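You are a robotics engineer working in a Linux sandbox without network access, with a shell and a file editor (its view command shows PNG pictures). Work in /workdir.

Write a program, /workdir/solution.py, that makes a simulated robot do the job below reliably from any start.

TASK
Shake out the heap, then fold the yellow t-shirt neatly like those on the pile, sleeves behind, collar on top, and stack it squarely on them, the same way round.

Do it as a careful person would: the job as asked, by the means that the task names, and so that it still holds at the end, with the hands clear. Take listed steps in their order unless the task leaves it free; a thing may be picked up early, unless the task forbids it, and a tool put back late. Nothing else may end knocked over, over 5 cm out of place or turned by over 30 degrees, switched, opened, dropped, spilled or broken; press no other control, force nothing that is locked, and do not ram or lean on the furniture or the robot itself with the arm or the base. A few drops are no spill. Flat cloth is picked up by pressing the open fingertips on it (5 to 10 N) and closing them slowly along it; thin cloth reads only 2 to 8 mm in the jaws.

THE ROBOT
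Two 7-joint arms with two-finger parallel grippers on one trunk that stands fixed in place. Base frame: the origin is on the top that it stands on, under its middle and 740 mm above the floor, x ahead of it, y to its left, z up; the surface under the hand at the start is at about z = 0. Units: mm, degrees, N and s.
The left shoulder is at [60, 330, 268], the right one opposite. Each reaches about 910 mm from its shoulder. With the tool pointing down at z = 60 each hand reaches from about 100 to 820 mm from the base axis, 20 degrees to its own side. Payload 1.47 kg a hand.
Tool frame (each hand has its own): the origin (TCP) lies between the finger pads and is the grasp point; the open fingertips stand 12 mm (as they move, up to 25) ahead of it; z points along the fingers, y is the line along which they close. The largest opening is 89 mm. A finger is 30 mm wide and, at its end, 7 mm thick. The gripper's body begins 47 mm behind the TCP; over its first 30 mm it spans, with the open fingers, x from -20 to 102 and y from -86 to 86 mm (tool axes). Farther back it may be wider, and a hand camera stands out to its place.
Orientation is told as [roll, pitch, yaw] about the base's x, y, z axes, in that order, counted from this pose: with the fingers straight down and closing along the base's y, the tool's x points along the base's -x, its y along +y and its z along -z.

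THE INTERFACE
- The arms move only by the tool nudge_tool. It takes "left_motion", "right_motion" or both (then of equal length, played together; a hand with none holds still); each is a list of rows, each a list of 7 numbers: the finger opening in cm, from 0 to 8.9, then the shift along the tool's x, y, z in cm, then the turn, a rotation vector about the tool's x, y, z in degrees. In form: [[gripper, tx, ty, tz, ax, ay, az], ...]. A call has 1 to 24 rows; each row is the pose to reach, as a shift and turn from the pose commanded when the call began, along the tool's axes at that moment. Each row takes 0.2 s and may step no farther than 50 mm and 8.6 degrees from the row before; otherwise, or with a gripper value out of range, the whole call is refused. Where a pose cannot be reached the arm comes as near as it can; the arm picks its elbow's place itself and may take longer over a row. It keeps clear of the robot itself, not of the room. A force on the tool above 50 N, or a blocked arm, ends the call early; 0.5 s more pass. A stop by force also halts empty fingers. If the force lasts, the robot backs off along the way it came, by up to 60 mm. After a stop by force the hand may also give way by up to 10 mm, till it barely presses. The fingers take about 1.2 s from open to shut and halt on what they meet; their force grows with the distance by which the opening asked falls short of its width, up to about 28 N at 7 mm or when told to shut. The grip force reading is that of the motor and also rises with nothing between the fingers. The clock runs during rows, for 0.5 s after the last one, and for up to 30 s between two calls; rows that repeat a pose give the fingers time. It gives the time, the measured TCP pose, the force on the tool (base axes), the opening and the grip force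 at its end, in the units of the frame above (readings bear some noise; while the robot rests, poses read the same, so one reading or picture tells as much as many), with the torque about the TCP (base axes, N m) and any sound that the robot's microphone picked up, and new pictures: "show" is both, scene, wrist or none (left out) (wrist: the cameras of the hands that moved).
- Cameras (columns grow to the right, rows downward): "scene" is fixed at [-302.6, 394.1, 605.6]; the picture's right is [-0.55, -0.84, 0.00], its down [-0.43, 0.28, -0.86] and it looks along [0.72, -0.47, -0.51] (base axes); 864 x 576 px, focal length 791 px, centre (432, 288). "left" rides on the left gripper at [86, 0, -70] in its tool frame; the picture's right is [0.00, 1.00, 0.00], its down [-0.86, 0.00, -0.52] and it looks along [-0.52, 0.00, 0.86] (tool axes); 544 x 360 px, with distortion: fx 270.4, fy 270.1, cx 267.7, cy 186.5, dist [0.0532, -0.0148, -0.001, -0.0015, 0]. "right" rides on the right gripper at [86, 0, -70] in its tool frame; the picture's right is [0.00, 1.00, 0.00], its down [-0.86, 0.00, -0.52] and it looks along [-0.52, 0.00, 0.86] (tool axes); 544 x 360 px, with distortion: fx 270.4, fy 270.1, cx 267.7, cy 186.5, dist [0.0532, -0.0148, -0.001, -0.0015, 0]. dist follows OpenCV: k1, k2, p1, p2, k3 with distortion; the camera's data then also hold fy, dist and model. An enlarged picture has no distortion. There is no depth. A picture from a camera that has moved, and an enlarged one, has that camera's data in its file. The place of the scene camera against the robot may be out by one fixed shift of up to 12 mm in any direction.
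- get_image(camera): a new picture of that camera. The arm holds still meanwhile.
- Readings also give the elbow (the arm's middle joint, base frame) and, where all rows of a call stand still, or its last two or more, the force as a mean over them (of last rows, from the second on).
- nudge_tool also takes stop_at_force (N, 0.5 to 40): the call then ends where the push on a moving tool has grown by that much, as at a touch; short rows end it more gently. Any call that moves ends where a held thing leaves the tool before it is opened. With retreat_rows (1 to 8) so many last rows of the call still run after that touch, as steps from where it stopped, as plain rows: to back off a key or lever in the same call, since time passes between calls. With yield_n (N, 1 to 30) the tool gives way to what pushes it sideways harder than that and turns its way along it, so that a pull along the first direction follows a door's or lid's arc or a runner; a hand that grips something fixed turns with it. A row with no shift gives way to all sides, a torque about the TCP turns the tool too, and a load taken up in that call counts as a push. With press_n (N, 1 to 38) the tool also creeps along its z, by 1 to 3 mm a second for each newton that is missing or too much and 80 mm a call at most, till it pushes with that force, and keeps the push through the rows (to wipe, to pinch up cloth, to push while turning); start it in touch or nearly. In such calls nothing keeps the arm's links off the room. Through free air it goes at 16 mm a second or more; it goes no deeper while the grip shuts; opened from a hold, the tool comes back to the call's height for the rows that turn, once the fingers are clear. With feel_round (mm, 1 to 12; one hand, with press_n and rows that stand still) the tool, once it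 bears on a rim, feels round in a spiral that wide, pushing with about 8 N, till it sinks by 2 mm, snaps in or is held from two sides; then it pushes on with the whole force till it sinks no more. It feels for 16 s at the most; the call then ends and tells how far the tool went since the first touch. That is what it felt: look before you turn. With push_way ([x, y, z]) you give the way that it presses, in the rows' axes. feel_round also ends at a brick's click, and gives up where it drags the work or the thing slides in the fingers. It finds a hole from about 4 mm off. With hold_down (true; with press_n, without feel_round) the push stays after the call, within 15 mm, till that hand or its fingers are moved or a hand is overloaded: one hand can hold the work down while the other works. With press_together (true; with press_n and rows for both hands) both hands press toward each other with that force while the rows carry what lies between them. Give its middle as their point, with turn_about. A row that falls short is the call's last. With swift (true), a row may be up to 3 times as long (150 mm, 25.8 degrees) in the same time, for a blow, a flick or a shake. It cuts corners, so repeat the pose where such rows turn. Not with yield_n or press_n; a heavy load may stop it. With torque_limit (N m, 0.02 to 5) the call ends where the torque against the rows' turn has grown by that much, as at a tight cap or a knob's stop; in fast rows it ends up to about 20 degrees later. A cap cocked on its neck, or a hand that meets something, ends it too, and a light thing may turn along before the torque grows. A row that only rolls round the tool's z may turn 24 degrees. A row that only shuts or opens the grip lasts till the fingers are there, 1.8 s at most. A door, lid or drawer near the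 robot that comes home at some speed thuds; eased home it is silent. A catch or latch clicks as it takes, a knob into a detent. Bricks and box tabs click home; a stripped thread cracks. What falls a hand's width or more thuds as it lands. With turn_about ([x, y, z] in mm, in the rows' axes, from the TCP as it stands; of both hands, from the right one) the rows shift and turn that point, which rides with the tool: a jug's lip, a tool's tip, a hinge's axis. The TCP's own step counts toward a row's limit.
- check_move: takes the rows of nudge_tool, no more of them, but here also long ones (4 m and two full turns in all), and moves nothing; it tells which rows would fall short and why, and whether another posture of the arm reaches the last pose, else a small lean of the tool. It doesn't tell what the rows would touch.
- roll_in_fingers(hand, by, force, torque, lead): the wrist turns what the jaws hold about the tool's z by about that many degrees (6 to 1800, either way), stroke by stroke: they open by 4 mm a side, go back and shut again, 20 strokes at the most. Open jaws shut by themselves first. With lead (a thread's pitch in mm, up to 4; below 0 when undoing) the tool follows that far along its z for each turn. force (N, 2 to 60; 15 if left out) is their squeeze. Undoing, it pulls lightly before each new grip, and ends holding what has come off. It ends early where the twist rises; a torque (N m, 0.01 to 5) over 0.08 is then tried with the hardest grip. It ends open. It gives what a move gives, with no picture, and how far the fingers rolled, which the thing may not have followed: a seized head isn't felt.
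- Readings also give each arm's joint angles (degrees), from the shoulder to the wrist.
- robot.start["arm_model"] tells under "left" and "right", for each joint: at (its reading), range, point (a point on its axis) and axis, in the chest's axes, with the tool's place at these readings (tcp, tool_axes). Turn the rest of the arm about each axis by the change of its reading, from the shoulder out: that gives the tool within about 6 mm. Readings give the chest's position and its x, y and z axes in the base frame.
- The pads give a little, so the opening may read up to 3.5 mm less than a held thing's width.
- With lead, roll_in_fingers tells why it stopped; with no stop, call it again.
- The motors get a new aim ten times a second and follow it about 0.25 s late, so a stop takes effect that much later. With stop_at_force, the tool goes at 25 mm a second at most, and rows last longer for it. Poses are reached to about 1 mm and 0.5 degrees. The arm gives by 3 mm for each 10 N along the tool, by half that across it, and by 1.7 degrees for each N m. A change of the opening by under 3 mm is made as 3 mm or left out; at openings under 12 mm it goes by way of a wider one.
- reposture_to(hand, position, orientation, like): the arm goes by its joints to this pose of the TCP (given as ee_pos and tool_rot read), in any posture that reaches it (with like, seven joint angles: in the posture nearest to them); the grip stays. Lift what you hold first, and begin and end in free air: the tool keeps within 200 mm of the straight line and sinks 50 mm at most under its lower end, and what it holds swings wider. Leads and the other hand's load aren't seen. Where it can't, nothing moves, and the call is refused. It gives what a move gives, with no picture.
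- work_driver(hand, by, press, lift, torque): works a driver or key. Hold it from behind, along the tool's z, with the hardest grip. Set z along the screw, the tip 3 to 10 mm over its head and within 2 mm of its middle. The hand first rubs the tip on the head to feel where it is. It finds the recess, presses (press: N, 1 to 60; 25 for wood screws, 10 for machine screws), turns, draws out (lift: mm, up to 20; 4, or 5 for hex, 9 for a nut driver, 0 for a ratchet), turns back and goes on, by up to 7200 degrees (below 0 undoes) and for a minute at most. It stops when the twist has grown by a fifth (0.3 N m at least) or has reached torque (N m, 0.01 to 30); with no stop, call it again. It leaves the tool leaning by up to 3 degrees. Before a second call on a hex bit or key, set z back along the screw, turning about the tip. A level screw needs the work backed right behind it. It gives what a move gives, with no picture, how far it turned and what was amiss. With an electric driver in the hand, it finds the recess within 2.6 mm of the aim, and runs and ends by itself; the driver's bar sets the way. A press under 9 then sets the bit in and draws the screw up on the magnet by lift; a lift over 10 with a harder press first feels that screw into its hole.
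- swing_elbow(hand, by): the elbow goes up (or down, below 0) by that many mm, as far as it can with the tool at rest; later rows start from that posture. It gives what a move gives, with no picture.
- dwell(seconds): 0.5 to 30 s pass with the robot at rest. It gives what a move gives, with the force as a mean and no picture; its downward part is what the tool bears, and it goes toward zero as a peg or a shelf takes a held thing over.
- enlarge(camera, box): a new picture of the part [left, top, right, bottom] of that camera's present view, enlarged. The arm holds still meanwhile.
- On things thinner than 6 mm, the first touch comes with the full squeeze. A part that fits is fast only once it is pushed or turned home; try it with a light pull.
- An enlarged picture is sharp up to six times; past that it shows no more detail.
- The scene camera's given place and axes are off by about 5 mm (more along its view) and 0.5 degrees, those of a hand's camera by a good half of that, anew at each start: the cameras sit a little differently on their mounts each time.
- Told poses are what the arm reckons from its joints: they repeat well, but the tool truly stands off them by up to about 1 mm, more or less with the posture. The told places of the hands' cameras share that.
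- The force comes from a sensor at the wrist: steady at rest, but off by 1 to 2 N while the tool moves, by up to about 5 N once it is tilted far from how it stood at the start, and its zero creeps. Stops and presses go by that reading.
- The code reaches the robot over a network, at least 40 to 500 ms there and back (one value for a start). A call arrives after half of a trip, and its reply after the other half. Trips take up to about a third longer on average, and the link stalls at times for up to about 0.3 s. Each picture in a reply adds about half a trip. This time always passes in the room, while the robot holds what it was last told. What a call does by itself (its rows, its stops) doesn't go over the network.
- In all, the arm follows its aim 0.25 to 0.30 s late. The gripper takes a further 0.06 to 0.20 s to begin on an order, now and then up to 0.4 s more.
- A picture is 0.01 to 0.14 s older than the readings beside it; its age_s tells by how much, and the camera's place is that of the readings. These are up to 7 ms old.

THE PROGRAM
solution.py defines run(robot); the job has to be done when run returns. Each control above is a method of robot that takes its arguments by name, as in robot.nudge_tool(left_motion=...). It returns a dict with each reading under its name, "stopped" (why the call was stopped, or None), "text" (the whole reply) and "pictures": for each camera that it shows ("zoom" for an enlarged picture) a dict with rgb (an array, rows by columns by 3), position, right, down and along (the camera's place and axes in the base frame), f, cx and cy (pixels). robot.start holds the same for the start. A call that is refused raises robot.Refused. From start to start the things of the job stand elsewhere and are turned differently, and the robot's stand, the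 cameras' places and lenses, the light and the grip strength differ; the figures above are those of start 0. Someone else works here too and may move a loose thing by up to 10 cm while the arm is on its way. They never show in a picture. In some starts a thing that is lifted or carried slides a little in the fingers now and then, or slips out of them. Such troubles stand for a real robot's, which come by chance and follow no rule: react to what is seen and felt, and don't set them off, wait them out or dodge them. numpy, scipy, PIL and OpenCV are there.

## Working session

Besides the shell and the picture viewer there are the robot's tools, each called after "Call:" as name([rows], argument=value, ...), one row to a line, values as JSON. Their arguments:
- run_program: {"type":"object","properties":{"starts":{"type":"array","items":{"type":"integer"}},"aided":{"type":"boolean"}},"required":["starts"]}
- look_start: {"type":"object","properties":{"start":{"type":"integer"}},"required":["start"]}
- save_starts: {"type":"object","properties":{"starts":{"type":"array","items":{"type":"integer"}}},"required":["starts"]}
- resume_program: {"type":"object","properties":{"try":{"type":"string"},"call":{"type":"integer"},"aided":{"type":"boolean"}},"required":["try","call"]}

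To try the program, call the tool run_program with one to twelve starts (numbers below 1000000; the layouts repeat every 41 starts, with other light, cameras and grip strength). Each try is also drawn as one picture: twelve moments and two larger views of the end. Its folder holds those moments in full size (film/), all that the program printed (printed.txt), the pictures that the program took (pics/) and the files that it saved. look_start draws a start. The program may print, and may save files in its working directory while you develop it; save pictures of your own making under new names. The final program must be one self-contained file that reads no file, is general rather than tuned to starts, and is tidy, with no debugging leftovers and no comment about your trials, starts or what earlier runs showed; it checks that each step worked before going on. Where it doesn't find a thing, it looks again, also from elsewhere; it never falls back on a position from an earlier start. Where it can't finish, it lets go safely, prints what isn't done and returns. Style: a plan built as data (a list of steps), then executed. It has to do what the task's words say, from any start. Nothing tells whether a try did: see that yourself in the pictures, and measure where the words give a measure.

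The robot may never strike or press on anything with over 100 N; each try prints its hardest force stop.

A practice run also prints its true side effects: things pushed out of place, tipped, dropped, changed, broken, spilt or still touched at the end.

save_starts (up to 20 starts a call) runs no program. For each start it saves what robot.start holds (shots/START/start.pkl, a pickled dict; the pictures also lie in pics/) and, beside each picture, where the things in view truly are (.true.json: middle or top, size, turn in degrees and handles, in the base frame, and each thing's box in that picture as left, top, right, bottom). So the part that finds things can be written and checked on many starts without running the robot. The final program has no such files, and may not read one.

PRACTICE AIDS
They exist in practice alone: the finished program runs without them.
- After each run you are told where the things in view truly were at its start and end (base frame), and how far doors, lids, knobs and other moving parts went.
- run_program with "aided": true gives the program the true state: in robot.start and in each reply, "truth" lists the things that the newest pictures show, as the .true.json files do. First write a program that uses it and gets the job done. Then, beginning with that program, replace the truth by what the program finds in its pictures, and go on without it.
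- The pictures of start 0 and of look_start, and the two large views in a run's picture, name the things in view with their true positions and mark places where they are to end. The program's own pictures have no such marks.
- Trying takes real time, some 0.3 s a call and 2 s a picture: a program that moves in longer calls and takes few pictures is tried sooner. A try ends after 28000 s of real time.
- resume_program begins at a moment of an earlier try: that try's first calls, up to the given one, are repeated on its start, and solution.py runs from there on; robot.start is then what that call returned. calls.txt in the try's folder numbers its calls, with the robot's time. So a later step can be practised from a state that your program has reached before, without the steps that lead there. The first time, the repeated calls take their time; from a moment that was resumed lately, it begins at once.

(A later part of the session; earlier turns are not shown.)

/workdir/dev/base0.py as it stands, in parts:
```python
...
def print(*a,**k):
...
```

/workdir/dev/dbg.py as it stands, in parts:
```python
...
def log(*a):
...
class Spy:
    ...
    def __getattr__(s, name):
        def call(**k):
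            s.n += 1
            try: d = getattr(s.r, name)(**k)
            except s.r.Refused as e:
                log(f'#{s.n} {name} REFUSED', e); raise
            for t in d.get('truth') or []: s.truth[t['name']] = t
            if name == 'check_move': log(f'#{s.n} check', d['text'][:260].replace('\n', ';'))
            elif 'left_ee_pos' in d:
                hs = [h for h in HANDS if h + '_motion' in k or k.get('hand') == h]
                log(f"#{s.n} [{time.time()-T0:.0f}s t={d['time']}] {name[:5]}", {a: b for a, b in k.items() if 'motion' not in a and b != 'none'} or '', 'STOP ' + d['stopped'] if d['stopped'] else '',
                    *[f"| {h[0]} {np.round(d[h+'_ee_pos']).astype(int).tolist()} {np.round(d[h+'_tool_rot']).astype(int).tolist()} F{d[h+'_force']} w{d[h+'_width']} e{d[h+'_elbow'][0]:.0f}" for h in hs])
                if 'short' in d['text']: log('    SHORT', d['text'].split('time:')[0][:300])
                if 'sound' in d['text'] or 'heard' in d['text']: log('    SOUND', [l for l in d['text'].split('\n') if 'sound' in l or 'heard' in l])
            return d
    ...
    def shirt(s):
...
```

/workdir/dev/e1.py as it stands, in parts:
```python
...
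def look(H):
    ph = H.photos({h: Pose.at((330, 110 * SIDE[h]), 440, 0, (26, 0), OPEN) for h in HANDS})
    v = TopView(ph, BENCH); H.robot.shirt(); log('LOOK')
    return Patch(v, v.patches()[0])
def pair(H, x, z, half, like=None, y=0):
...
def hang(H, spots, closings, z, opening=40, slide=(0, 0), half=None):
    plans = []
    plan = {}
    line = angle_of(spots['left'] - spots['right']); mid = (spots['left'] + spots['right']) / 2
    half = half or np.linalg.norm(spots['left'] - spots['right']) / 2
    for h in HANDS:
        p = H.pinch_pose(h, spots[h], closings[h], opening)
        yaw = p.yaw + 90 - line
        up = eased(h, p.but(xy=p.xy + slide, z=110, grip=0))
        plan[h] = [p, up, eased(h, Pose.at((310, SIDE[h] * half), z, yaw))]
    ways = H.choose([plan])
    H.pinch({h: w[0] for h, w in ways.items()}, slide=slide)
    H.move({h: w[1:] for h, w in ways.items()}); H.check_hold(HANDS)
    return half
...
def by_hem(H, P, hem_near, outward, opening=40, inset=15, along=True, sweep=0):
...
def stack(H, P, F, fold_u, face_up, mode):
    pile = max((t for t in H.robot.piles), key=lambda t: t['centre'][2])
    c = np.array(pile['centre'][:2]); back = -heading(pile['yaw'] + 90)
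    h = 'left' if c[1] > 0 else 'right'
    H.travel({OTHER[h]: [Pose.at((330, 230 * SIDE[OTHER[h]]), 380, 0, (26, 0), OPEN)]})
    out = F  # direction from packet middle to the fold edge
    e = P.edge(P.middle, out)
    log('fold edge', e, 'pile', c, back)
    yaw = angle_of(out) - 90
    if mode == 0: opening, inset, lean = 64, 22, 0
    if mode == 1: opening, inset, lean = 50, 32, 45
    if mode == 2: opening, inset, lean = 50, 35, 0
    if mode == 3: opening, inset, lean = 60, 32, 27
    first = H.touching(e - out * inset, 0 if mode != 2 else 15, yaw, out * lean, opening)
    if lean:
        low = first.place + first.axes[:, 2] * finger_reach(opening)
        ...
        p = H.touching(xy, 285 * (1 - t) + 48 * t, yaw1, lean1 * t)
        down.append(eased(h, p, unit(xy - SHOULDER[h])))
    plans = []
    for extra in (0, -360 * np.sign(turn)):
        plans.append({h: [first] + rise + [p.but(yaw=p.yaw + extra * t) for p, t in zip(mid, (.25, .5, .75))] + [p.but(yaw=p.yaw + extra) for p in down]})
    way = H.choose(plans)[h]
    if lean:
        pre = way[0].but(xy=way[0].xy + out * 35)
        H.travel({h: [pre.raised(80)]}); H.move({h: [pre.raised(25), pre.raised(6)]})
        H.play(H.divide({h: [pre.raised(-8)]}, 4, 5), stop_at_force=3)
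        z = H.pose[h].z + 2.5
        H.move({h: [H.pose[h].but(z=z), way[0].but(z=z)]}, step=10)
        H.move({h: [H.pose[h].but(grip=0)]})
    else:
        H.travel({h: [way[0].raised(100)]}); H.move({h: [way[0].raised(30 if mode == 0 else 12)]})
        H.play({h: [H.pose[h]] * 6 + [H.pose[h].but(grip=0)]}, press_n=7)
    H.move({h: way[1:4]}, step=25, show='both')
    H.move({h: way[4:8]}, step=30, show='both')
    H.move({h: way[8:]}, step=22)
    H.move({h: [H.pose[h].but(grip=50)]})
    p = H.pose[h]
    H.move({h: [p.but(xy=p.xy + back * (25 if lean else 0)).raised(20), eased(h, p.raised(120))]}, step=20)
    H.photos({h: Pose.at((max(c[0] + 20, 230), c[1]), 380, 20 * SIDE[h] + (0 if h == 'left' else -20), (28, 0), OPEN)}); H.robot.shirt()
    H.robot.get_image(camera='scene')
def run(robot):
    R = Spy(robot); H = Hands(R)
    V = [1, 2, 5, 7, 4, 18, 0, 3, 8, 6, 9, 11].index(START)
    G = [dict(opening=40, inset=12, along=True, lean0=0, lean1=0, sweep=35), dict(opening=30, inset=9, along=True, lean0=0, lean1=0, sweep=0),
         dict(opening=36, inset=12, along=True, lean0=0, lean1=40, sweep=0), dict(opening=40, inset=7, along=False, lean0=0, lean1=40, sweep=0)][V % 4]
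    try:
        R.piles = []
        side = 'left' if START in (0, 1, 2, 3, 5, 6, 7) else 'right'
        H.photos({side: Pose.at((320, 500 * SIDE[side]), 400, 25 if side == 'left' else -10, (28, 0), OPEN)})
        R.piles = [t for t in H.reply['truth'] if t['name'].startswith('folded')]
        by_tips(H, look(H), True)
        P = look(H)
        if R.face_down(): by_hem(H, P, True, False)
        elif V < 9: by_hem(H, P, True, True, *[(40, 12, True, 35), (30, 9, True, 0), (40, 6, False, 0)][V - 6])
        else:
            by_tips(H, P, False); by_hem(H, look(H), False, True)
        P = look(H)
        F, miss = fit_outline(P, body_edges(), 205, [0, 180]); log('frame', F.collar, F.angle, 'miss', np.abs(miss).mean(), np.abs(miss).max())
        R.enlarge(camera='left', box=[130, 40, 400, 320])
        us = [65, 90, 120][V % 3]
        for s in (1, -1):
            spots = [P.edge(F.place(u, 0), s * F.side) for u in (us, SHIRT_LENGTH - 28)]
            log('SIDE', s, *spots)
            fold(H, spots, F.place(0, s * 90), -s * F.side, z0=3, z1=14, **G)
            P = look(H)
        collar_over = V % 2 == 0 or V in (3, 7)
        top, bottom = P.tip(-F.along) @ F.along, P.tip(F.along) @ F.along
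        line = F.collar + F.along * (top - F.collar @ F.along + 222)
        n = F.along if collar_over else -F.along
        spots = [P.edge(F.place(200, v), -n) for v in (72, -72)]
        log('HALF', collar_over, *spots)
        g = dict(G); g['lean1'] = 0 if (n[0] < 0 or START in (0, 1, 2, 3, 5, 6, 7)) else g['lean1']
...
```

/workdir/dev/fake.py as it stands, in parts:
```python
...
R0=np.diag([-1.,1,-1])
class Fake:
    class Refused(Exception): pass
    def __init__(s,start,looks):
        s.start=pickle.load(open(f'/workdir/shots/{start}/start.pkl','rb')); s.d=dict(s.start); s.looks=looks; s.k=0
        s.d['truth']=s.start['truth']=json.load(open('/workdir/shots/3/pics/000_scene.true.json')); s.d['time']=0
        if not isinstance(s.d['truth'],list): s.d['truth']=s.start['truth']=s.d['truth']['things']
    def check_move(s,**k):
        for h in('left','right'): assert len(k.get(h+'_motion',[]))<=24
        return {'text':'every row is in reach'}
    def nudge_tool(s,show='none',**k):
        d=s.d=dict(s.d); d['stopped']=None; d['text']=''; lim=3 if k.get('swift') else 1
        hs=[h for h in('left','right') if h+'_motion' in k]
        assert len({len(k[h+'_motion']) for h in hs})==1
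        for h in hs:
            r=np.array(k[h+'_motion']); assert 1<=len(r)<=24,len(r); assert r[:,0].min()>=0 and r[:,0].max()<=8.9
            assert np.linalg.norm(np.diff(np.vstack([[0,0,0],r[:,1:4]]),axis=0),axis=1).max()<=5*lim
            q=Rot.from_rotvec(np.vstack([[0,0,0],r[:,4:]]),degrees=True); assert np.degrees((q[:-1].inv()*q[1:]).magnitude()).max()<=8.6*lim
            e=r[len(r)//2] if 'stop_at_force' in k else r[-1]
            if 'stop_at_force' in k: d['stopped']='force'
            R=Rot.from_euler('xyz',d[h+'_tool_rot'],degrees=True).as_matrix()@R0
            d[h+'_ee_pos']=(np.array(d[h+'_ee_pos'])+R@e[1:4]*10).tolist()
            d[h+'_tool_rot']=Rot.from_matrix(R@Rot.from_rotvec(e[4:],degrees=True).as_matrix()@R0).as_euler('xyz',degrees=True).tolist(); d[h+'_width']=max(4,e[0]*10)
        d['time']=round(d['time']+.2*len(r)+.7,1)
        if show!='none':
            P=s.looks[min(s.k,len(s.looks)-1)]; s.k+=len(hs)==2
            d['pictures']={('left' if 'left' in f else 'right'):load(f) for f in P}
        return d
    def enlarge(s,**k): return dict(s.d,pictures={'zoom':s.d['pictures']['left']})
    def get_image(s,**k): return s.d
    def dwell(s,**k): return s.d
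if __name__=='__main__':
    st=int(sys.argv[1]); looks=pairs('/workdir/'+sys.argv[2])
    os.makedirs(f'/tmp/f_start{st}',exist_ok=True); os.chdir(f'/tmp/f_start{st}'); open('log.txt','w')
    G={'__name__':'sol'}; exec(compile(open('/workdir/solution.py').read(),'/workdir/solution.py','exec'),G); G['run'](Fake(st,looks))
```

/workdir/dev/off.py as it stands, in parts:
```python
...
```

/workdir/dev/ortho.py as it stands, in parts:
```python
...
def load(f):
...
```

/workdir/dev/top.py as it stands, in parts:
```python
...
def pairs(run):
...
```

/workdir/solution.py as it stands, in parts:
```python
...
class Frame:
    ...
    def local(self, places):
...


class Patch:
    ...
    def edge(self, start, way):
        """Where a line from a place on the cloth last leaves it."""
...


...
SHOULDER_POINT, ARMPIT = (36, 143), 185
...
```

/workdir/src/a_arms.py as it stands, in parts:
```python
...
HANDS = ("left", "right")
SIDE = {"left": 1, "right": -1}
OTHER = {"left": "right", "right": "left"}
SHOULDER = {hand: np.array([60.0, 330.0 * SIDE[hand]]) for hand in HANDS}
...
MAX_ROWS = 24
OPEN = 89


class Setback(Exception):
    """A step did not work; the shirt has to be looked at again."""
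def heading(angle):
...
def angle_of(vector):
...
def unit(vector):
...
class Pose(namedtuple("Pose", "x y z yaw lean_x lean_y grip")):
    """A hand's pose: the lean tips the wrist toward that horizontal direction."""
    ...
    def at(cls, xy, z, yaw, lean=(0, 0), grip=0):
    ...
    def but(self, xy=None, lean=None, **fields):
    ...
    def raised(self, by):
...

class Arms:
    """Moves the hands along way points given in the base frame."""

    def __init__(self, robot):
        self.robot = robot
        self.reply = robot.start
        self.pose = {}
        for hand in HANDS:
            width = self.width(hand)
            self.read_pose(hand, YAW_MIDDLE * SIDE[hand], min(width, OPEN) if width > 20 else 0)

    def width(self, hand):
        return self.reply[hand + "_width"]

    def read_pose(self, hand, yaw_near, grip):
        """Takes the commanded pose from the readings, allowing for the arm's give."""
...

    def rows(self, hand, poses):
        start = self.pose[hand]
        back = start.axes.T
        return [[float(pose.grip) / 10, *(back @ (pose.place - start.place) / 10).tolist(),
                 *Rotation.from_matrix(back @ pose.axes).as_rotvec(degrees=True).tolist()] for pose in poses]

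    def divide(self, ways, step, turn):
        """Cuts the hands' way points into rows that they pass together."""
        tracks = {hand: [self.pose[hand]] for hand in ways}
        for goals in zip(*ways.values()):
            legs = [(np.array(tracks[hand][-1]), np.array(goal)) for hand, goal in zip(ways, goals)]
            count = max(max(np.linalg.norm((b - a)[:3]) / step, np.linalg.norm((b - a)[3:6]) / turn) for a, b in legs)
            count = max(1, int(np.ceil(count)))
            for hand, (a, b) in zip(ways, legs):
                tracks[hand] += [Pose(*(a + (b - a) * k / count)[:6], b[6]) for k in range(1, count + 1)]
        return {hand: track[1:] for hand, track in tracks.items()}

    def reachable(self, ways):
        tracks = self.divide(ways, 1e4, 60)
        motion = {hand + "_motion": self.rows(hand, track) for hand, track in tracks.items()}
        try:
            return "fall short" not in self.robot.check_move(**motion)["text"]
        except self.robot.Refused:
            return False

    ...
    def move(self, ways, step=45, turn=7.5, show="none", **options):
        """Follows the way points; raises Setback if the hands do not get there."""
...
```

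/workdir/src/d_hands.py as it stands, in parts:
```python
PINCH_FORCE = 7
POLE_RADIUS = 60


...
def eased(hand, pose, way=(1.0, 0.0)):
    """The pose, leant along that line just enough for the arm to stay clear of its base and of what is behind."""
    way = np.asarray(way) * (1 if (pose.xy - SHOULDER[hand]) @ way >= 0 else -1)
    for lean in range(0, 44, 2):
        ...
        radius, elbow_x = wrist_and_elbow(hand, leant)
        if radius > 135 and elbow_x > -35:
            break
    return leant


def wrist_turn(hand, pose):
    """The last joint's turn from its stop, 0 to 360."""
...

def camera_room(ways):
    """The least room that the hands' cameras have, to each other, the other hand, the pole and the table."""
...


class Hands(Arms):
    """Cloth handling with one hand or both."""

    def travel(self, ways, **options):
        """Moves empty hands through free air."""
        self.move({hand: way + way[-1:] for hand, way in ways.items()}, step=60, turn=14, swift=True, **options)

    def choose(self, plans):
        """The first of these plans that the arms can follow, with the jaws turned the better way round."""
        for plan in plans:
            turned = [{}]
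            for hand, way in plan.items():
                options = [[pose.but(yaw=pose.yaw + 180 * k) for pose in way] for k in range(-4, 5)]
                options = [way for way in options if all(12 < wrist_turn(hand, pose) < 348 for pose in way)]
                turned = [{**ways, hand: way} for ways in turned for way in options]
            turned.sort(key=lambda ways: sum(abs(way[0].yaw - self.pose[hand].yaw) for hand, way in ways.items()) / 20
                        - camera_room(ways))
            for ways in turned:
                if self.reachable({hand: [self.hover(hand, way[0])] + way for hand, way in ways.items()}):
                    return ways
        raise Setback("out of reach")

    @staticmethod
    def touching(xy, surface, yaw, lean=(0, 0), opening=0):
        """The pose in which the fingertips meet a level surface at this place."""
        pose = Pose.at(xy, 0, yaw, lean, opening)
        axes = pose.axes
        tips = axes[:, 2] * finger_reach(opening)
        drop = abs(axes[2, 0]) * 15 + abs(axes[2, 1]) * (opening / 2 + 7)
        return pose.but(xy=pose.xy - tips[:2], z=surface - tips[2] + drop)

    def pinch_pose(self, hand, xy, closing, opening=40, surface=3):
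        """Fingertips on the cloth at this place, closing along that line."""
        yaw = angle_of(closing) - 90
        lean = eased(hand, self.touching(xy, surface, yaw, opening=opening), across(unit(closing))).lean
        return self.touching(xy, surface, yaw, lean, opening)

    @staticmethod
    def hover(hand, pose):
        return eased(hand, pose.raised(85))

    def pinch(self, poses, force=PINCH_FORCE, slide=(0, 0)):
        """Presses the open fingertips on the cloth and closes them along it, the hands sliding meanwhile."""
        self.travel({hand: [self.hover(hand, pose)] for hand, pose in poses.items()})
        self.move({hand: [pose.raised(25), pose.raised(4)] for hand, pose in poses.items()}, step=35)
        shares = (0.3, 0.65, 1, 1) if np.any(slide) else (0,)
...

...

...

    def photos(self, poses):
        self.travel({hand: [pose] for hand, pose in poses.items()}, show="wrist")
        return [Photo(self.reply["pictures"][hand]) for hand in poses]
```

```bash
cd /workdir
python3 - <<'E'
s=open('src/a_arms.py').read()
s=s.replace('''class Arms:
    """Moves the hands along way points given in the base frame."""

    def __init__(self, robot):
        self.robot = robot
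        self.reply = robot.start
        self.pose = {}
''','''class Arm:
    """One arm's geometry, to foresee its postures and the room that it takes up."""

    HAND_BALLS = np.array([[86, 0, -70, 27], [60, 0, -105, 15], [0, 28, -75, 38], [0, -28, -75, 38], [0, 0, -130, 50],
                           [0, 0, -195, 52], [0, 0, -262, 55], [0, 0, -25, 20], [0, 0, -25, 20]], float)
    ARM_RADII = [62, 52, 52, 58, 88]
    RADII = np.r_[HAND_BALLS[:, 3], ARM_RADII]

    def __init__(self, model, chest):
        self.zero, self.limits = np.array(model["at"]), np.array(model["range"])
        self.points = np.array(model["point"]) + chest
        self.spins = np.array([unit(axis) for axis in model["axis"]])
        self.skews = np.cross(np.eye(3), self.spins[:, None])
        self.tcp, self.tool = np.array(model["tcp"]) + chest, np.array(model["tool_axes"]).T

    def chain(self, joints):
        """The tool's place and axes, and each joint's point and axis."""
        turn, shift, points, spins = np.eye(3), np.zeros(3), [], []
        for angle, point, spin, skew in zip(np.radians(joints - self.zero), self.points, self.spins, self.skews):
            points.append(turn @ point + shift)
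            spins.append(turn @ spin)
            turn = turn @ (np.eye(3) + np.sin(angle) * skew + (1 - np.cos(angle)) * skew @ skew)
            shift = points[-1] - turn @ point
        return turn @ self.tcp + shift, turn @ self.tool, np.array(points), np.array(spins)

    def follow(self, joints, track):
        """The joints at a track's end, the balls that cover the arm along it, and its least distance from a stop."""
        balls, slack = [], np.inf
        for pose in track:
            goal = pose.axes
            for _ in range(2):
                place, axes, points, spins = self.chain(joints)
                error = np.r_[(pose.place - place) / 1000, np.cross(axes.T, goal.T).sum(0) / 2]
                rates = np.hstack([np.cross(spins, place - points) / 1000, spins]).T
                joints = joints + np.degrees(rates.T @ np.linalg.solve(rates @ rates.T + 1e-5 * np.eye(6), error))
            slack = min(slack, (joints - self.limits[:, 0]).min(), (self.limits[:, 1] - joints).min())
            hand = self.HAND_BALLS[:, :3].copy()
            hand[-2:, 1] = pose.grip / 2 + 22, -pose.grip / 2 - 22
            wrist, elbow = points[4], points[3]
            forearm = spins[4] * np.sign(spins[4] @ (elbow - wrist))
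            balls.append(np.vstack([pose.place + hand @ goal.T, wrist + np.outer([0, 90, 180, 270], forearm), elbow]))
        return joints, np.array(balls), slack


def fixed_balls():
    """The camera pole with its bracket, and the arms' feet and shoulders, as (x, y, z, radius)."""
    pole = [[0, 0, 20, 52], [35, 0, 65, 35]] + [[-0.25 * z, 0, 70 + z, 30] for z in range(0, 700, 50)]
    feet = [[*SHOULDER[hand], z, radius] for hand in HANDS for z, radius in ((30, 64), (110, 58), (190, 60), (268, 85))]
    return np.array(pole + feet, float)


def room_left(balls):
    """The least gap between the arms, and from them to the trunk, the table and the bounds of the workplace."""
    fixed, radii = fixed_balls(), Arm.RADII
    left, right = balls["left"], balls["right"]
    gaps = [(np.linalg.norm(left[:, :, None] - right[:, None], axis=3) - radii[:, None] - radii).min()]
    for arm in (left, right):
        hand = arm[:, :len(Arm.HAND_BALLS)]
        gaps += [(np.linalg.norm(hand[:, :, None] - fixed[:, :3], axis=3) - Arm.HAND_BALLS[:, 3:] - fixed[:, 3]).min(),
                 (arm[..., 0] - radii).min() - WORKPLACE_X[0], WORKPLACE_X[1] - (arm[..., 0] + radii).max(),
                 (hand[:, 0, 2] - radii[0]).min()]
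    return min(gaps)


class Arms:
    """Moves the hands along way points given in the base frame."""

    def __init__(self, robot):
        self.robot = robot
        self.reply = robot.start
        self.arm = {hand: Arm(robot.start["arm_model"][hand], robot.start["chest position"]) for hand in HANDS}
        self.pose = {}
''')
s=s.replace("OPEN = 89\n","OPEN = 89\nWORKPLACE_X = (-180, 630)\n")
a=s.index("    def rows(self, hand, poses):"); b=s.index("    def divide(")
s=s[:a]+'''    def joints(self, hand):
        return np.array(self.reply[hand + "_joint angles"], float)

    def rows(self, hand, poses):
        start, rows, last = self.pose[hand], [], np.zeros(3)
        back = start.axes.T
        for pose in poses:
            turn = Rotation.from_matrix(back @ pose.axes).as_rotvec(degrees=True)
            last = min(turn, turn - 360 * unit(turn), key=lambda option: np.linalg.norm(option - last))
            rows.append([float(pose.grip) / 10, *(back @ (pose.place - start.place) / 10).tolist(), *last.tolist()])
        return rows

'''+s[b:]
s=s.replace('''    def reachable(self, ways):
''','''    def room(self, ways):
        """The least gap on these ways, in mm; a joint near its stop counts as a small gap too."""
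        tracks = self.divide(ways, 45, 14)
        count = len(next(iter(tracks.values())))
        balls, slack = {}, np.inf
        for hand in HANDS:
            _, cover, own = self.arm[hand].follow(self.joints(hand), tracks.get(hand, [self.pose[hand]]))
            balls[hand] = np.broadcast_to(cover, (count, *cover.shape[1:]))
            slack = min(slack, own) if hand in ways else slack
        return min(room_left(balls), 12 + 2 * slack)

    def reachable(self, ways):
''')
open('src/a_arms.py','w').write(s)

s=open('src/d_hands.py').read()
a=s.index("def camera_room(ways):"); b=s.index("    @staticmethod\n    def touching")
s=s[:a]+'''class Hands(Arms):
    """Cloth handling with one hand or both."""

    def routes(self, goals):
        """Ways through free air to these poses: straight, or turning the hands while they are well apart."""
        def apart(hand, like):
            return eased(hand, Pose.at((345, 175 * SIDE[hand]), 300, like.yaw, grip=goals[hand].grip))

        yield {hand: [goal] for hand, goal in goals.items()}
        yield {hand: [apart(hand, goal), goal] for hand, goal in goals.items()}
        yield {hand: [apart(hand, self.pose[hand]), goal] for hand, goal in goals.items()}
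        yield {hand: [apart(hand, self.pose[hand]), apart(hand, goal), goal] for hand, goal in goals.items()}

    def roomiest(self, options, ways_of=lambda option: option):
        """The first option with ample room, else the one with the most; None if all are too tight."""
        rated = []
        for option in options:
            rated.append((self.room(ways_of(option)), option))
            if rated[-1][0] >= AMPLE_ROOM and self.reachable(ways_of(option)):
                return option
        rated = sorted((pair for pair in rated if 0 < pair[0] < AMPLE_ROOM), key=lambda pair: -pair[0])
        return next((option for _, option in rated[:6] if self.reachable(ways_of(option))), None)

    def travel(self, route, **options):
        """Moves empty hands through free air."""
        self.move({hand: way + way[-1:] for hand, way in route.items()}, step=60, turn=14, swift=True, **options)

    def go_to(self, goals, **options):
        route = self.roomiest(self.routes(goals))
        if route is None:
            raise Setback("no free way for the arms")
        self.travel(route, **options)

    def approach(self, plans):
        """Brings the hands over the start of the best of these plans, and returns it with its turn of the jaws."""
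        def options():
            for plan in plans:
                turned = [{}]
                for hand, way in plan.items():
                    both = [[pose.but(yaw=pose.yaw + 180 * k) for pose in way] for k in range(-4, 5)]
                    both = [way for way in both if all(8 < wrist_turn(hand, pose) < 352 for pose in way)]
                    turned = [{**ways, hand: way} for ways in turned for way in both]
                for ways in turned:
                    if len(ways) == 1 or camera_gap(ways) > 0:
                        for route in self.routes({hand: self.hover(hand, way[0]) for hand, way in ways.items()}):
                            yield route, ways

        best = self.roomiest(options(), lambda option: {hand: option[0][hand] + way for hand, way in option[1].items()})
        if best is None:
            raise Setback("out of reach")
        self.travel(best[0])
        return best[1]

    def square_elbows(self):
        """Brings the arms back to the posture in which the elbows give way sideways, not backward."""
        for hand in HANDS:
            joints = self.joints(hand)
            if abs(joints[0] - SHOULDER_TURN) > 14:
                like = joints + (SHOULDER_TURN - joints[0]) * np.array([1, 0, -1, 0, 0, 0, 0])
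                like[[1, 4]] = -4, 12
                try:
                    self.reply = self.robot.reposture_to(hand=hand, position=self.reply[hand + "_ee_pos"],
                                                         orientation=self.reply[hand + "_tool_rot"], like=like.tolist())
                except self.robot.Refused:
                    continue
                self.read_pose(hand, self.pose[hand].yaw, self.pose[hand].grip)

'''+s[b:]
s=s.replace("POLE_RADIUS = 60\n","AMPLE_ROOM = 18\nSHOULDER_TURN = 70\n").replace("radius > 135","radius > 145")
s=s.replace("class Hands(Arms):",'''def camera_gap(ways):
    """A quick measure of the room between each hand's camera and the other hand."""
    gaps = []
    for poses in zip(*ways.values()):
        cameras = [pose.place + pose.axes @ [86, 0, -70] for pose in poses]
        bodies = [pose.place + pose.axes @ [0, 0, -70] for pose in poses]
        gaps += [np.linalg.norm(cameras[0] - cameras[1]) - 54]
        gaps += [np.linalg.norm(camera - body) - 65 for camera, body in zip(cameras, bodies[::-1])]
    return min(gaps)


class Hands(Arms):''')
s=s.replace("        self.travel({hand: [self.hover(hand, pose)] for hand, pose in poses.items()})\n","")
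s=s.replace('''        self.travel({hand: [pose] for hand, pose in poses.items()}, show="wrist")''','''        self.go_to(poses, show="wrist")''')
open('src/d_hands.py','w').write(s)

s=open('dev/e1.py').read()
s=s.replace("H.choose(","H.approach(")
s=s.replace("H.robot.shirt(); log('LOOK')","H.robot.shirt(); log('LOOK'); H.square_elbows()")
s=s.replace("H.travel({OTHER[h]: [Pose.at((330, 230 * SIDE[OTHER[h]]), 380, 0, (26, 0), OPEN)]})","H.go_to({OTHER[h]: Pose.at((330, 260 * SIDE[OTHER[h]]), 380, 10 * SIDE[OTHER[h]], (26, 0), OPEN)})")
s=s.replace("H.travel({h: [pre.raised(80)]}); H.move({h: [pre.raised(25), pre.raised(6)]})","H.move({h: [pre.raised(60), pre.raised(25), pre.raised(6)]})")
s=s.replace("H.travel({h: [way[0].raised(100)]}); ","")
s=s.replace("F.place(0, s * 90)","F.place(0, s * 97)")
s=s.replace('''        us = [65, 90, 120][V % 3]
''','')
s=s.replace('''            spots = [P.edge(F.place(u, 0), s * F.side) for u in (us''','''            uu, vv = F.local(P.rim); k = uu < ARMPIT; us = np.clip(uu[k][np.argmax(s * vv[k])], 90, 150) - [5, 25, 15][V % 3]
            spots = [P.edge(F.place(u, 0), s * F.side) for u in (us''')
a=s.index("    G = [dict("); b=s.index("    try:\n        R.piles")
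s=s[:a]+'''    G = [dict(opening=40, inset=12, along=True, lean0=0, lean1=0, sweep=35), dict(opening=32, inset=10, along=True, lean0=0, lean1=0, sweep=25),
         dict(opening=40, inset=12, along=True, lean0=0, lean1=20, sweep=35), dict(opening=40, inset=12, along=True, lean0=0, lean1=0, sweep=0)][V % 4]
'''+s[b:]
s=s.replace("        elif V < 9: by_hem(H, P, True, True, *[(40, 12, True, 35), (30, 9, True, 0), (40, 6, False, 0)][V - 6])\n","")
open('dev/e1.py','w').write(s)

s=open('dev/dbg.py').read()
s=s.replace(''' e{d[h+'_elbow'][0]:.0f}"''',''' e{d[h+'_elbow'][0]:.0f} j{d[h+'_joint angles'][0]:.0f},{d[h+'_joint angles'][3]:.0f},{d[h+'_joint angles'][6]:.0f}"''')
s+='''_room = Arms.room
def room(s, ways):
    r = _room(s, ways); s.rooms = getattr(s, 'rooms', []) + [round(r)]; return r
Arms.room = room
_roomiest = Hands.roomiest
def roomiest(s, *a):
    s.rooms = []; t = time.process_time(); r = _roomiest(s, *a)
    if len(s.rooms) > 1 or r is None or s.rooms[0] < 25: log('    rooms', s.rooms, f'{time.process_time()-t:.1f}s')
    return r
Hands.roomiest = roomiest
'''
s=s.replace("if name == 'check_move': log(","if name == 'check_move' and 'every' in d['text']: pass\n            elif name == 'check_move': log(")
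open('dev/dbg.py','w').write(s)

s=open('dev/fake.py').read()
s=s.replace("        d['time']=round(","""            arm=s.G['Arm'](s.start['arm_model'][h],s.start['chest position']); tr=[]
            for e in r[:len(r)//2+1] if 'stop_at_force' in k else r: tr.append(NS(place=p0+R@e[1:4]*10,axes=R@Rot.from_rotvec(e[4:],degrees=True).as_matrix(),grip=0))
            q,b,_=arm.follow(np.array(d[h+'_joint angles']),tr); d[h+'_joint angles']=q.tolist(); d[h+'_elbow']=b[-1,-1].tolist()
        d['time']=round(""")
s=s.replace("            d[h+'_ee_pos']=(","            p0=np.array(d[h+'_ee_pos']); d[h+'_ee_pos']=(")
s=s.replace("class Fake:","from types import SimpleNamespace as NS\nclass Fake:")
s=s.replace("    def enlarge(","""    def reposture_to(s,hand,position,orientation,like):
        d=s.d=dict(s.d); arm=s.G['Arm'](s.start['arm_model'][hand],s.start['chest position'])
        q,b,_=arm.follow(np.array(like),[NS(place=np.array(position),axes=Rot.from_euler('xyz',orientation,degrees=True).as_matrix()@R0,grip=0)]*4)
        d[hand+'_joint angles']=q.tolist(); d[hand+'_elbow']=b[-1,-1].tolist(); return d
    def enlarge(""")
s=s.replace("G['run'](Fake(st,looks))","Fake.G=G; G['run'](Fake(st,looks))")
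s=s.replace("looks=pairs('/workdir/'+sys.argv[2])","looks=[pairs('/workdir/runs/'+a.split(':')[0])[int(i)] for a in sys.argv[2:] for i in a.split(':')[1].split(',')]")
s=s.replace("json.load(open('/workdir/shots/3/pics/000_scene.true.json'))","json.load(open(os.environ.get('TRUTH','/workdir/shots/3/pics/000_scene.true.json')))")
open('dev/fake.py','w').write(s)
E
cat src/[a-d]_*.py dev/dbg.py dev/e1.py > solution.py; python3 dev/fake.py 0 010_start1:1,2,2,3,4,5,5;  sed 's/F\[0.0, 0.0, 0.0\]//g' /tmp/f_start0/log.txt | cut -c1-190 | grep -v truth | grep -A1 -E "rooms|SETB|LOOK"
```

```text
setback out of reach
LOOK
#5 [0s t=4.4] repos {'hand': 'left', 'position': [330.00000000000006, 109.99999999999994, 440.0], 'orientation': [-1.0453146410938868e-15, 26.000000000000036, -1.4390512770108322e-15], 'like
--
    rooms [15, 21] 0.1s
#8 [0s t=9.7] nudge {'swift': True}  | l [294, 95, 111] [0, 0, -149]  w44.0 e36 j42,154,75 | r [135, -12, 111] [0, 0, -149]  w44.0 e27 j61,155,40
--
LOOK
#19 [1s t=33.0] repos {'hand': 'left', 'position': [329.9999999999993, 109.9999999999999, 439.99999999999966], 'orientation': [1.3592058362351241e-14, 25.999999999999883, 5.893519639414055e-
    rooms [16, 29] 0.1s
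#21 [1s t=36.5] nudge {'swift': True}  | l [340, 151, 351] [6, 8, 38]  w44.0 e47 j65,117,-103 | r [340, -151, 351] [2, -9, 168]  w44.0 e32 j52,117,48
--
LOOK
#34 [1s t=63.0] repos {'hand': 'left', 'position': [329.9999999999999, 110.00000000000001, 440.0], 'orientation': [-3.2502039310028397e-15, 25.999999999999986, 5.112180121474565e-15], 'like'
--
LOOK
#48 [1s t=89.4] repos {'hand': 'right', 'position': [329.99999999999994, -109.99999999999977, 439.99999999999994], 'orientation': [-3.852529584795388e-14, 26.00000000000001, -5.7233432940236
--
    rooms [-8, -8, -8, -8, -8, -8, -8, -8, 13, 33] 0.2s
#51 [1s t=94.7] nudge {'swift': True}  | l [133, -150, 112] [0, 0, 179]  w40.0 e97 j62,123,85 | r [408, -193, 112] [0, 0, 179]  w40.0 e77 j40,146,25
--
    rooms [-12, 15, -17, -17] 0.1s
#58 [2s t=108.3] nudge {'show': 'wrist', 'swift': True}  | l [330, 110, 440] [0, 26, 0]  w89.0 e97 j50,84,-145 | r [330, -110, 440] [0, 26, 0]  w89.0 e98 j61,84,-145
LOOK
#59 [2s t=108.3] repos {'hand': 'left', 'position': [330.0, 109.99999999999986, 440.0000000000001], 'orientation': [3.771601878695468e-14, 26.00000000000001, 2.4186448961043396e-14], 'like':
--
    rooms [10, 18, 16, 16, -7, -7, -7, -7, 12, 33] 0.2s
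#61 [2s t=113.6] nudge {'swift': True}  | l [410, 186, 112] [0, 0, 179]  w40.0 e82 j40,145,24 | r [136, 146, 112] [0, 0, 179]  w40.0 e107 j52,124,88
--
    rooms [-15, 5, 1, 1] 0.1s
#68 [2s t=127.2] nudge {'show': 'wrist', 'swift': True}  | l [330, 110, 440] [0, 26, 0]  w89.0 e98 j61,84,-145 | r [330, -110, 440] [0, 26, 0]  w89.0 e162 j-56,85,-124
LOOK
#69 [2s t=127.2] repos {'hand': 'right', 'position': [330.00000000000006, -109.99999999999989, 440.0], 'orientation': [-2.0159232480077045e-14, 26.00000000000001, 1.2427727915483149e-14], 'l
--
    rooms [-32, 34] 0.1s
#71 [2s t=130.5] nudge {'swift': True}  | l [340, 152, 349] [1, -9, 175]  w40.0 e20 j42,117,28 | r [340, -152, 349] [-1, -9, -176]  w40.0 e20 j42,117,29
--
    rooms [-32, 33] 0.0s
#79 [2s t=151.2] nudge {'show': 'wrist', 'swift': True}  | l [330, 110, 440] [0, 26, 0]  w89.0 e194 j131,85,-116 | r [330, -110, 440] [0, 26, 0]  w89.0 e194 j131,85,-116
LOOK
#80 [2s t=151.2] repos {'hand': 'left', 'position': [329.9999999999999, 110.0000000000002, 440.0], 'orientation': [-5.84502924962893e-16, 26.00000000000001, 3.8627689194034256e-14], 'like': 
--
    rooms [-116, -116, -116, -116] 0.1s
SETBACK out of reach
#84 [3s t=152.7] get_i {'camera': 'scene'} 
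```

```bash
cd /workdir; python3 - <<'E'
s=open('src/d_hands.py').read()
a=s.index("        def apart(hand, like):"); b=s.index("    def roomiest(")
s=s[:a]+'''        def apart(hand, like, x=None):
            x = np.clip(like.x, 210, 450) if x is None else x
            return eased(hand, Pose.at((x, 170 * SIDE[hand]), 260, like.yaw, grip=goals[hand].grip))

        now = self.pose
        yield {hand: [goal] for hand, goal in goals.items()}
        yield {hand: [apart(hand, goal), goal] for hand, goal in goals.items()}
        yield {hand: [apart(hand, now[hand]), goal] for hand, goal in goals.items()}
        yield {hand: [apart(hand, now[hand]), apart(hand, now[hand], 345), apart(hand, goal, 345), apart(hand, goal), goal]
               for hand, goal in goals.items()}

'''+s[b:]
open('src/d_hands.py','w').write(s)
s=open('dev/e1.py').read()
s=s.replace('''    e = P.edge(P.middle, out)
''','''    e = P.edge(P.middle, out) if hasattr(P, 'edge') else P
''')
open('dev/e1.py','w').write(s)
E
cat src/[a-d]_*.py dev/dbg.py dev/e1.py > solution.py; python3 dev/fake.py 0 010_start1:1,2,2,3,4,5,5;  sed 's/F\[0.0, 0.0, 0.0\]//g' /tmp/f_start0/log.txt | cut -c1-190 | grep -E "rooms|SETB|LOOK"; cat > dev/t3.py <<'E'
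import sys,os; sys.path.insert(0,'/workdir/dev')
from fake import *
os.makedirs('/tmp/f_start0',exist_ok=True); os.chdir('/tmp/f_start0')
G={'__name__':'sol'}; exec(compile(open('/workdir/solution.py').read(),'/workdir/solution.py','exec'),G); Fake.G=G; globals().update(G)
looks=[pairs('/workdir/runs/010_start1')[1]]
for c,yaw in [((318,484),-64),((351,521),-123),((279,479),-108),((390,570),-90),((66,-502),95),((176,-593),114),((140,-540),63),((75,-520),75)]:
  res=[]
  for out in (1,-1):
   for up in (True,False):
    for mode in (0,1):
        R=Spy(Fake(0,looks)); H=Hands(R); look(H); R.piles=[dict(centre=[*c,31],yaw=yaw)]
        seen=[]; ap=H.approach
        def f(p): 
            r=ap(p); seen.append(max(H.rooms)); return r
        H.approach=f
        try: stack(H,np.array([305.,0]),np.array([out,0.]),222,up,mode); res.append(seen[0])
        except Setback as e: res.append(('X',seen or max(H.rooms or [-999])))
  print(c,yaw,res)
E
python3 dev/t3.py
```

```text
setback no free way for the arms
LOOK
    rooms [15, 21] 0.1s
LOOK
    rooms [2, 6, -24, -21, 28] 0.1s
LOOK
LOOK
    rooms [-8, -8, -8, -8, -8, -8, -8, -8, 13, 33] 0.2s
    rooms [-12, -11, -31, -31] 0.1s
SETBACK no free way for the arms
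(318, 484) -64 [19, 12, 15, 13, 23, 24, 25, 31]
(351, 521) -123 [('X', [52]), ('X', -1), ('X', [41]), ('X', [11]), 40, ('X', -16), ('X', [48]), ('X', [46])]
(279, 479) -108 [('X', -20), ('X', -94), ('X', -15), ('X', -75), 7, ('X', -16), ('X', -21), ('X', [7])]
(390, 570) -90 [44, ('X', [23]), 44, ('X', [15]), 24, ('X', [34]), ('X', [44]), ('X', [35])]
(66, -502) 95 [('X', -115), ('X', -112), ('X', -91), ('X', -109), ('X', -82), 26, ('X', -69), ('X', -11)]
(176, -593) 114 [('X', -90), ('X', -38), ('X', -72), ('X', -91), ('X', -65), 35, ('X', -44), ('X', -11)]
(140, -540) 63 [('X', -89), ('X', -108), ('X', -70), ('X', -33), ('X', -67), 35, ('X', -50), ('X', -11)]
(75, -520) 75 [('X', -102), ('X', -113), ('X', -81), ('X', -101), ('X', -74), 26, ('X', -54), ('X', -11)]
```

```bash
cd /workdir; cat > dev/why.py <<'E'
def why(H, ways):
    tracks = H.divide(ways, 45, 14); n = len(next(iter(tracks.values()))); B = {}; out = []
    for h in HANDS:
        q = H.joints(h); bs = []; worst = (999,)
        for i, p in enumerate(tracks.get(h, [H.pose[h]] * n)):
            q, b, sl = H.arm[h].follow(q, [p]); bs.append(b[0])
            if sl < worst[0]: worst = (round(sl), i, np.round(q).astype(int).tolist(), np.round(p).astype(int).tolist())
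        B[h] = np.array(bs)
        if worst[0] < 3: out.append((h, 'joint', worst))
        r = Arm.RADII; fx = fixed_balls(); k = len(Arm.HAND_BALLS)
        for name, g in (('fixed', np.linalg.norm(B[h][:, :k, None] - fx[:, :3], axis=3) - r[:k, None] - fx[:, 3]), ('rear', B[h][..., 0] - r - WORKPLACE_X[0]), ('front', WORKPLACE_X[1] - B[h][..., 0] - r), ('table', B[h][:, :1, 2] - r[0])):
            if g.min() < 15:
                i = np.unravel_index(g.argmin(), g.shape); out.append((h, name, round(g.min()), [int(x) for x in i], np.round(tracks.get(h, [H.pose[h]] * n)[i[0]]).astype(int).tolist()))
    g = np.linalg.norm(B['left'][:, :, None] - B['right'][:, None], axis=3) - r[:, None] - r
    if g.min() < 15: out.append(('arms', round(g.min()), [int(x) for x in np.unravel_index(g.argmin(), g.shape)]))
    return n, out
E
cat > dev/t3.py <<'E'
import sys,os; sys.path.insert(0,'/workdir/dev')
from fake import *
os.makedirs('/tmp/f_start0',exist_ok=True); os.chdir('/tmp/f_start0')
G={'__name__':'sol'}; exec(compile(open('/workdir/solution.py').read()+open('/workdir/dev/why.py').read(),'/workdir/solution.py','exec'),G); Fake.G=G; globals().update(G)
looks=[pairs('/workdir/runs/010_start1')[1]]
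for c,yaw in [((351,521),-123),((279,479),-108),((66,-502),95),((176,-593),114)]:
  for out in (1,-1):
   for up in (True,False):
    for mode in (0,):
        R=Spy(Fake(0,looks)); H=Hands(R); look(H); R.piles=[dict(centre=[*c,31],yaw=yaw)]
        seen=[]; rm=H.room
        def f(w):
            r=rm(w)
            if len(next(iter(w.values())))>8: seen.append((r,why(H,w)))
            return r
        H.room=f
        try: stack(H,np.array([305.,0]),np.array([out,0.]),222,up,mode)
        except Setback as e: pass
        print(c,yaw,out,up,max(seen,key=lambda a:a[0])[1] if seen else None)
E
python3 dev/t3.py
```

```text
(351, 521) -123 1 True (42, [])
(351, 521) -123 1 False (60, [])
(351, 521) -123 -1 True (60, [])
(351, 521) -123 -1 False (42, [])
(279, 479) -108 1 True (54, [('left', 'rear', -20, [53, 13], [182, 511, 72, 252, 1, 2, 0])])
(279, 479) -108 1 False (67, [('left', 'rear', -15, [66, 13], [182, 511, 72, 252, 1, 2, 0])])
(279, 479) -108 -1 True (66, [('left', 'rear', 7, [48, 13], [304, 156, 324, 266, 2, -1, 0])])
(279, 479) -108 -1 False (53, [('left', 'rear', -21, [52, 13], [182, 511, 72, 252, 1, 2, 0])])
(66, -502) 95 1 True (78, [('right', 'rear', -115, [74, 13], [81, -501, 161, -265, 1, -10, 0])])
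(66, -502) 95 1 False (65, [('right', 'rear', -91, [53, 13], [45, -580, 318, -239, 0, 0, 0])])
(66, -502) 95 -1 True (63, [('right', 'rear', -82, [51, 13], [45, -580, 318, -239, 0, 0, 0])])
(66, -502) 95 -1 False (76, [('right', 'rear', -69, [72, 13], [81, -501, 161, -265, 1, -10, 0])])
(176, -593) 114 1 True (75, [('right', 'rear', -90, [68, 13], [110, -622, 250, -246, 0, 0, 0])])
(176, -593) 114 1 False (62, [('right', 'rear', -72, [55, 13], [110, -622, 250, -246, 0, 0, 0])])
(176, -593) 114 -1 True (60, [('right', 'rear', -65, [53, 13], [110, -622, 250, -246, 0, 0, 0])])
(176, -593) 114 -1 False (73, [('right', 'rear', -44, [65, 13], [84, -634, 280, -246, 0, 0, 0])])
```

```bash
cd /workdir; python3 - <<'E'
s=open('src/a_arms.py').read()
s=s.replace('''    def follow(self, joints, track):
        """The joints at a track's end, the balls that cover the arm along it, and its least distance from a stop."""
        balls, slack = [], np.inf
        for pose in track:
            goal = pose.axes
            for _ in range(2):
                place, axes, points, spins = self.chain(joints)
                error = np.r_[(pose.place - place) / 1000, np.cross(axes.T, goal.T).sum(0) / 2]
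                rates = np.hstack([np.cross(spins, place - points) / 1000, spins]).T
                joints = joints + np.degrees(rates.T @ np.linalg.solve(rates @ rates.T + 1e-5 * np.eye(6), error))
''','''    def step(self, joints, goal_place, goal_axes, elbow_lift=0.0):
        """The least change of the joints toward a tool pose, with a swing that raises the elbow."""
        place, axes, points, spins = self.chain(joints)
        error = np.r_[(goal_place - place) / 1000, np.cross(axes.T, goal_axes.T).sum(0) / 2]
        rates = np.hstack([np.cross(spins, place - points) / 1000, spins]).T
        swing = elbow_lift * np.r_[np.cross(spins[:3], points[3] - points[:3])[:, 2] / 1000, np.zeros(4)]
        change = swing + rates.T @ np.linalg.solve(rates @ rates.T + 1e-5 * np.eye(6), error - rates @ swing)
        return joints + np.degrees(change), points, spins

    def elbow_raised(self, joints):
        place, axes = self.chain(joints)[:2]
        for _ in range(40):
            joints = self.step(joints, place, axes, 2.0)[0]
        return joints

    def follow(self, joints, track):
        """The joints at a track's end, the balls that cover the arm along it, and its least distance from a stop."""
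        balls, slack = [], np.inf
        for pose in track:
            goal = pose.axes
            joints, points, spins = self.step(self.step(joints, pose.place, goal)[0], pose.place, goal)
''')
s=s.replace('''    def divide(self, ways, step, turn):
        """Cuts the hands' way points into rows that they pass together."""
        tracks = {hand: [self.pose[hand]] for hand in ways}
''','''    def divide(self, ways, step, turn, starts=None):
        """Cuts the hands' way points into rows that they pass together."""
        tracks = {hand: [(starts or self.pose)[hand]] for hand in ways}
''')
a=s.index("    def room(self, ways):"); b=s.index("    def reachable(")
s=s[:a]+'''    def room(self, *stages):
        """The least gap on these ways, with the elbows raised between stages; a joint near its stop counts as one."""
        poses, joints, gaps = dict(self.pose), {hand: self.joints(hand) for hand in HANDS}, []
        for number, ways in enumerate(stages):
            tracks, balls = self.divide(ways, 45, 14, poses), {}
            for hand in HANDS:
                if number and hand in ways:
                    joints[hand] = self.arm[hand].elbow_raised(joints[hand])
                track = tracks.get(hand, [poses[hand]])
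                joints[hand], balls[hand], slack = self.arm[hand].follow(joints[hand], track)
                poses[hand] = track[-1]
                gaps += [12 + 2 * slack] if hand in ways else []
            gaps.append(room_left(balls))
        return min(gaps)

    def raise_elbow(self, hand):
        arm, joints = self.arm[hand], self.joints(hand)
        if np.linalg.norm(arm.chain(arm.elbow_raised(joints))[2][3] - arm.chain(joints)[2][3]) > 25:
            self.reply = self.robot.swing_elbow(hand=hand, by=200)
            self.read_pose(hand, self.pose[hand].yaw, self.pose[hand].grip)

'''+s[b:]
open('src/a_arms.py','w').write(s)

s=open('src/d_hands.py').read()
a=s.index("    def roomiest("); b=s.index("    def travel(")
s=s[:a]+'''    def roomiest(self, options, stages_of=lambda option: [option]):
        """The first option with ample room, else the one with the most; None if all are too tight."""
        rated = []
        for option in options:
            stages = stages_of(option)
            rated.append((self.room(*stages), option))
            if rated[-1][0] >= AMPLE_ROOM and self.reachable(stages[0]):
                return option
        rated = sorted((pair for pair in rated if 0 < pair[0] < AMPLE_ROOM), key=lambda pair: -pair[0])
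        return next((option for _, option in rated[:6] if self.reachable(stages_of(option)[0])), None)

'''+s[b:]
s=s.replace('''    def approach(self, plans):
        """Brings the hands over the start of the best of these plans, and returns it with its turn of the jaws."""
''','''    def approach(self, plans, breaks=()):
        """Brings the hands over the start of the best of these plans, and returns it with its turn of the jaws.

        The breaks are the way points before which the elbows will be raised.
        """
        def stages(option):
            route, ways = option
            cuts = [0, *breaks, None]
            return [{hand: route[hand] * (start == 0) + way[start:end] for hand, way in ways.items()}
                    for start, end in zip(cuts, cuts[1:])]

''')
s=s.replace("best = self.roomiest(options(), lambda option: {hand: option[0][hand] + way for hand, way in option[1].items()})","best = self.roomiest(options(), stages)")
open('src/d_hands.py','w').write(s)

s=open('dev/e1.py').read()
s=s.replace("way = H.approach(plans)[h]","way = H.approach(plans, (4, 6, 8))[h]")
s=s.replace("""    H.move({h: way[4:8]}, step=30, show='both')
""","""    H.raise_elbow(h); H.move({h: way[4:6]}, step=30)
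    H.raise_elbow(h); H.move({h: way[6:8]}, step=30, show='both'); H.raise_elbow(h)
""")
s=s.replace("H.photos({h: Pose.at((max(c[0] + 20, 230), c[1]), 380, 20 * SIDE[h] + (0 if h == 'left' else -20), (28, 0), OPEN)})",
 "H.raise_elbow(h); xy = np.array([max(c[0] - 20, 260), c[1]]); H.photos({h: Pose.at(xy, 380, angle_of(xy - SHOULDER[h]) + 35 * SIDE[h], heading(angle_of(xy - SHOULDER[h]) + 35 * SIDE[h]) * 28, OPEN)})")
open('dev/e1.py','w').write(s)
s=open('dev/dbg.py').read()
s=s.replace("def room(s, ways):\n    r = _room(s, ways)","def room(s, *ways):\n    r = _room(s, *ways)")
open('dev/dbg.py','w').write(s)
s=open('dev/fake.py').read()
s=s.replace("    def enlarge(","""    def swing_elbow(s,hand,by):
        d=s.d=dict(s.d); arm=s.G['Arm'](s.start['arm_model'][hand],s.start['chest position'])
        q=arm.elbow_raised(np.array(d[hand+'_joint angles'])); d[hand+'_joint angles']=q.tolist(); d[hand+'_elbow']=arm.chain(q)[2][3].tolist(); return d
    def enlarge(""")
open('dev/fake.py','w').write(s)
E
cat > dev/t3.py <<'E'
import sys,os; sys.path.insert(0,'/workdir/dev')
from fake import *
os.makedirs('/tmp/f_start0',exist_ok=True); os.chdir('/tmp/f_start0')
G={'__name__':'sol'}; exec(compile(open('/workdir/solution.py').read()+open('/workdir/dev/why.py').read(),'/workdir/solution.py','exec'),G); Fake.G=G; globals().update(G)
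looks=[pairs('/workdir/runs/010_start1')[1]]
for c,yaw in [((318,484),-64),((351,521),-123),((279,479),-108),((390,570),-90),((66,-502),95),((176,-593),114),((140,-540),63),((75,-520),75)]:
  res=[]
  for out in (1,-1):
   for up in (True,False):
    for mode in (0,1):
        R=Spy(Fake(0,looks)); H=Hands(R); look(H); R.piles=[dict(centre=[*c,31],yaw=yaw)]
        seen=[]; ap=H.approach
        def f(*p): 
            r=ap(*p); seen.append(max(H.rooms)); return r
        H.approach=f
        try: stack(H,np.array([305.,0]),np.array([out,0.]),222,up,mode); res.append(seen[0])
        except Setback as e: res.append(f'{seen[0]}!' if seen else f'X{max(H.rooms or [-999])}')
  print(c,yaw,res)
R=Spy(Fake(0,looks)); H=Hands(R); look(H)
H.approach([{'left':[Pose(133,-10,30,180,0,0,36)],'right':[Pose(408,20,30,-180,0,0,36)]}])
for r in H.routes({h: Pose.at((330, 110 * SIDE[h]), 440, 0, (26, 0), OPEN) for h in HANDS}): print(why(H,r))
E
cat src/[a-d]_*.py dev/dbg.py dev/e1.py > solution.py; python3 dev/t3.py
```

```text
(318, 484) -64 [26, 31, 33, 26, 33, 28, 26, 31]
(351, 521) -123 [50, 50, 44, 37, 53, 'X-16', 50, 47]
(279, 479) -108 [21, 'X-32', 13, 'X-40', 14, 'X-38', 20, 'X-30']
(390, 570) -90 [44, 28, 44, 34, 44, 34, 44, 36]
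(66, -502) 95 ['X-20', 'X-20', 'X-9', 'X-9', 'X-2', 22, 'X-13', 'X-11']
(176, -593) 114 ['X-39', 'X-39', 22, 21, 22, 26, 'X-28', 'X-25']
(140, -540) 63 ['X-45', 'X-45', 24, 24, 24, 28, 'X-35', 'X-32']
(75, -520) 75 ['X-11', 'X-11', 'X-9', 'X-10', 'X-2', 22, 'X-4', 'X-11']
(13, [('arms', -4, [8, 3, 0])])
(18, [])
(19, [])
(28, [])
```

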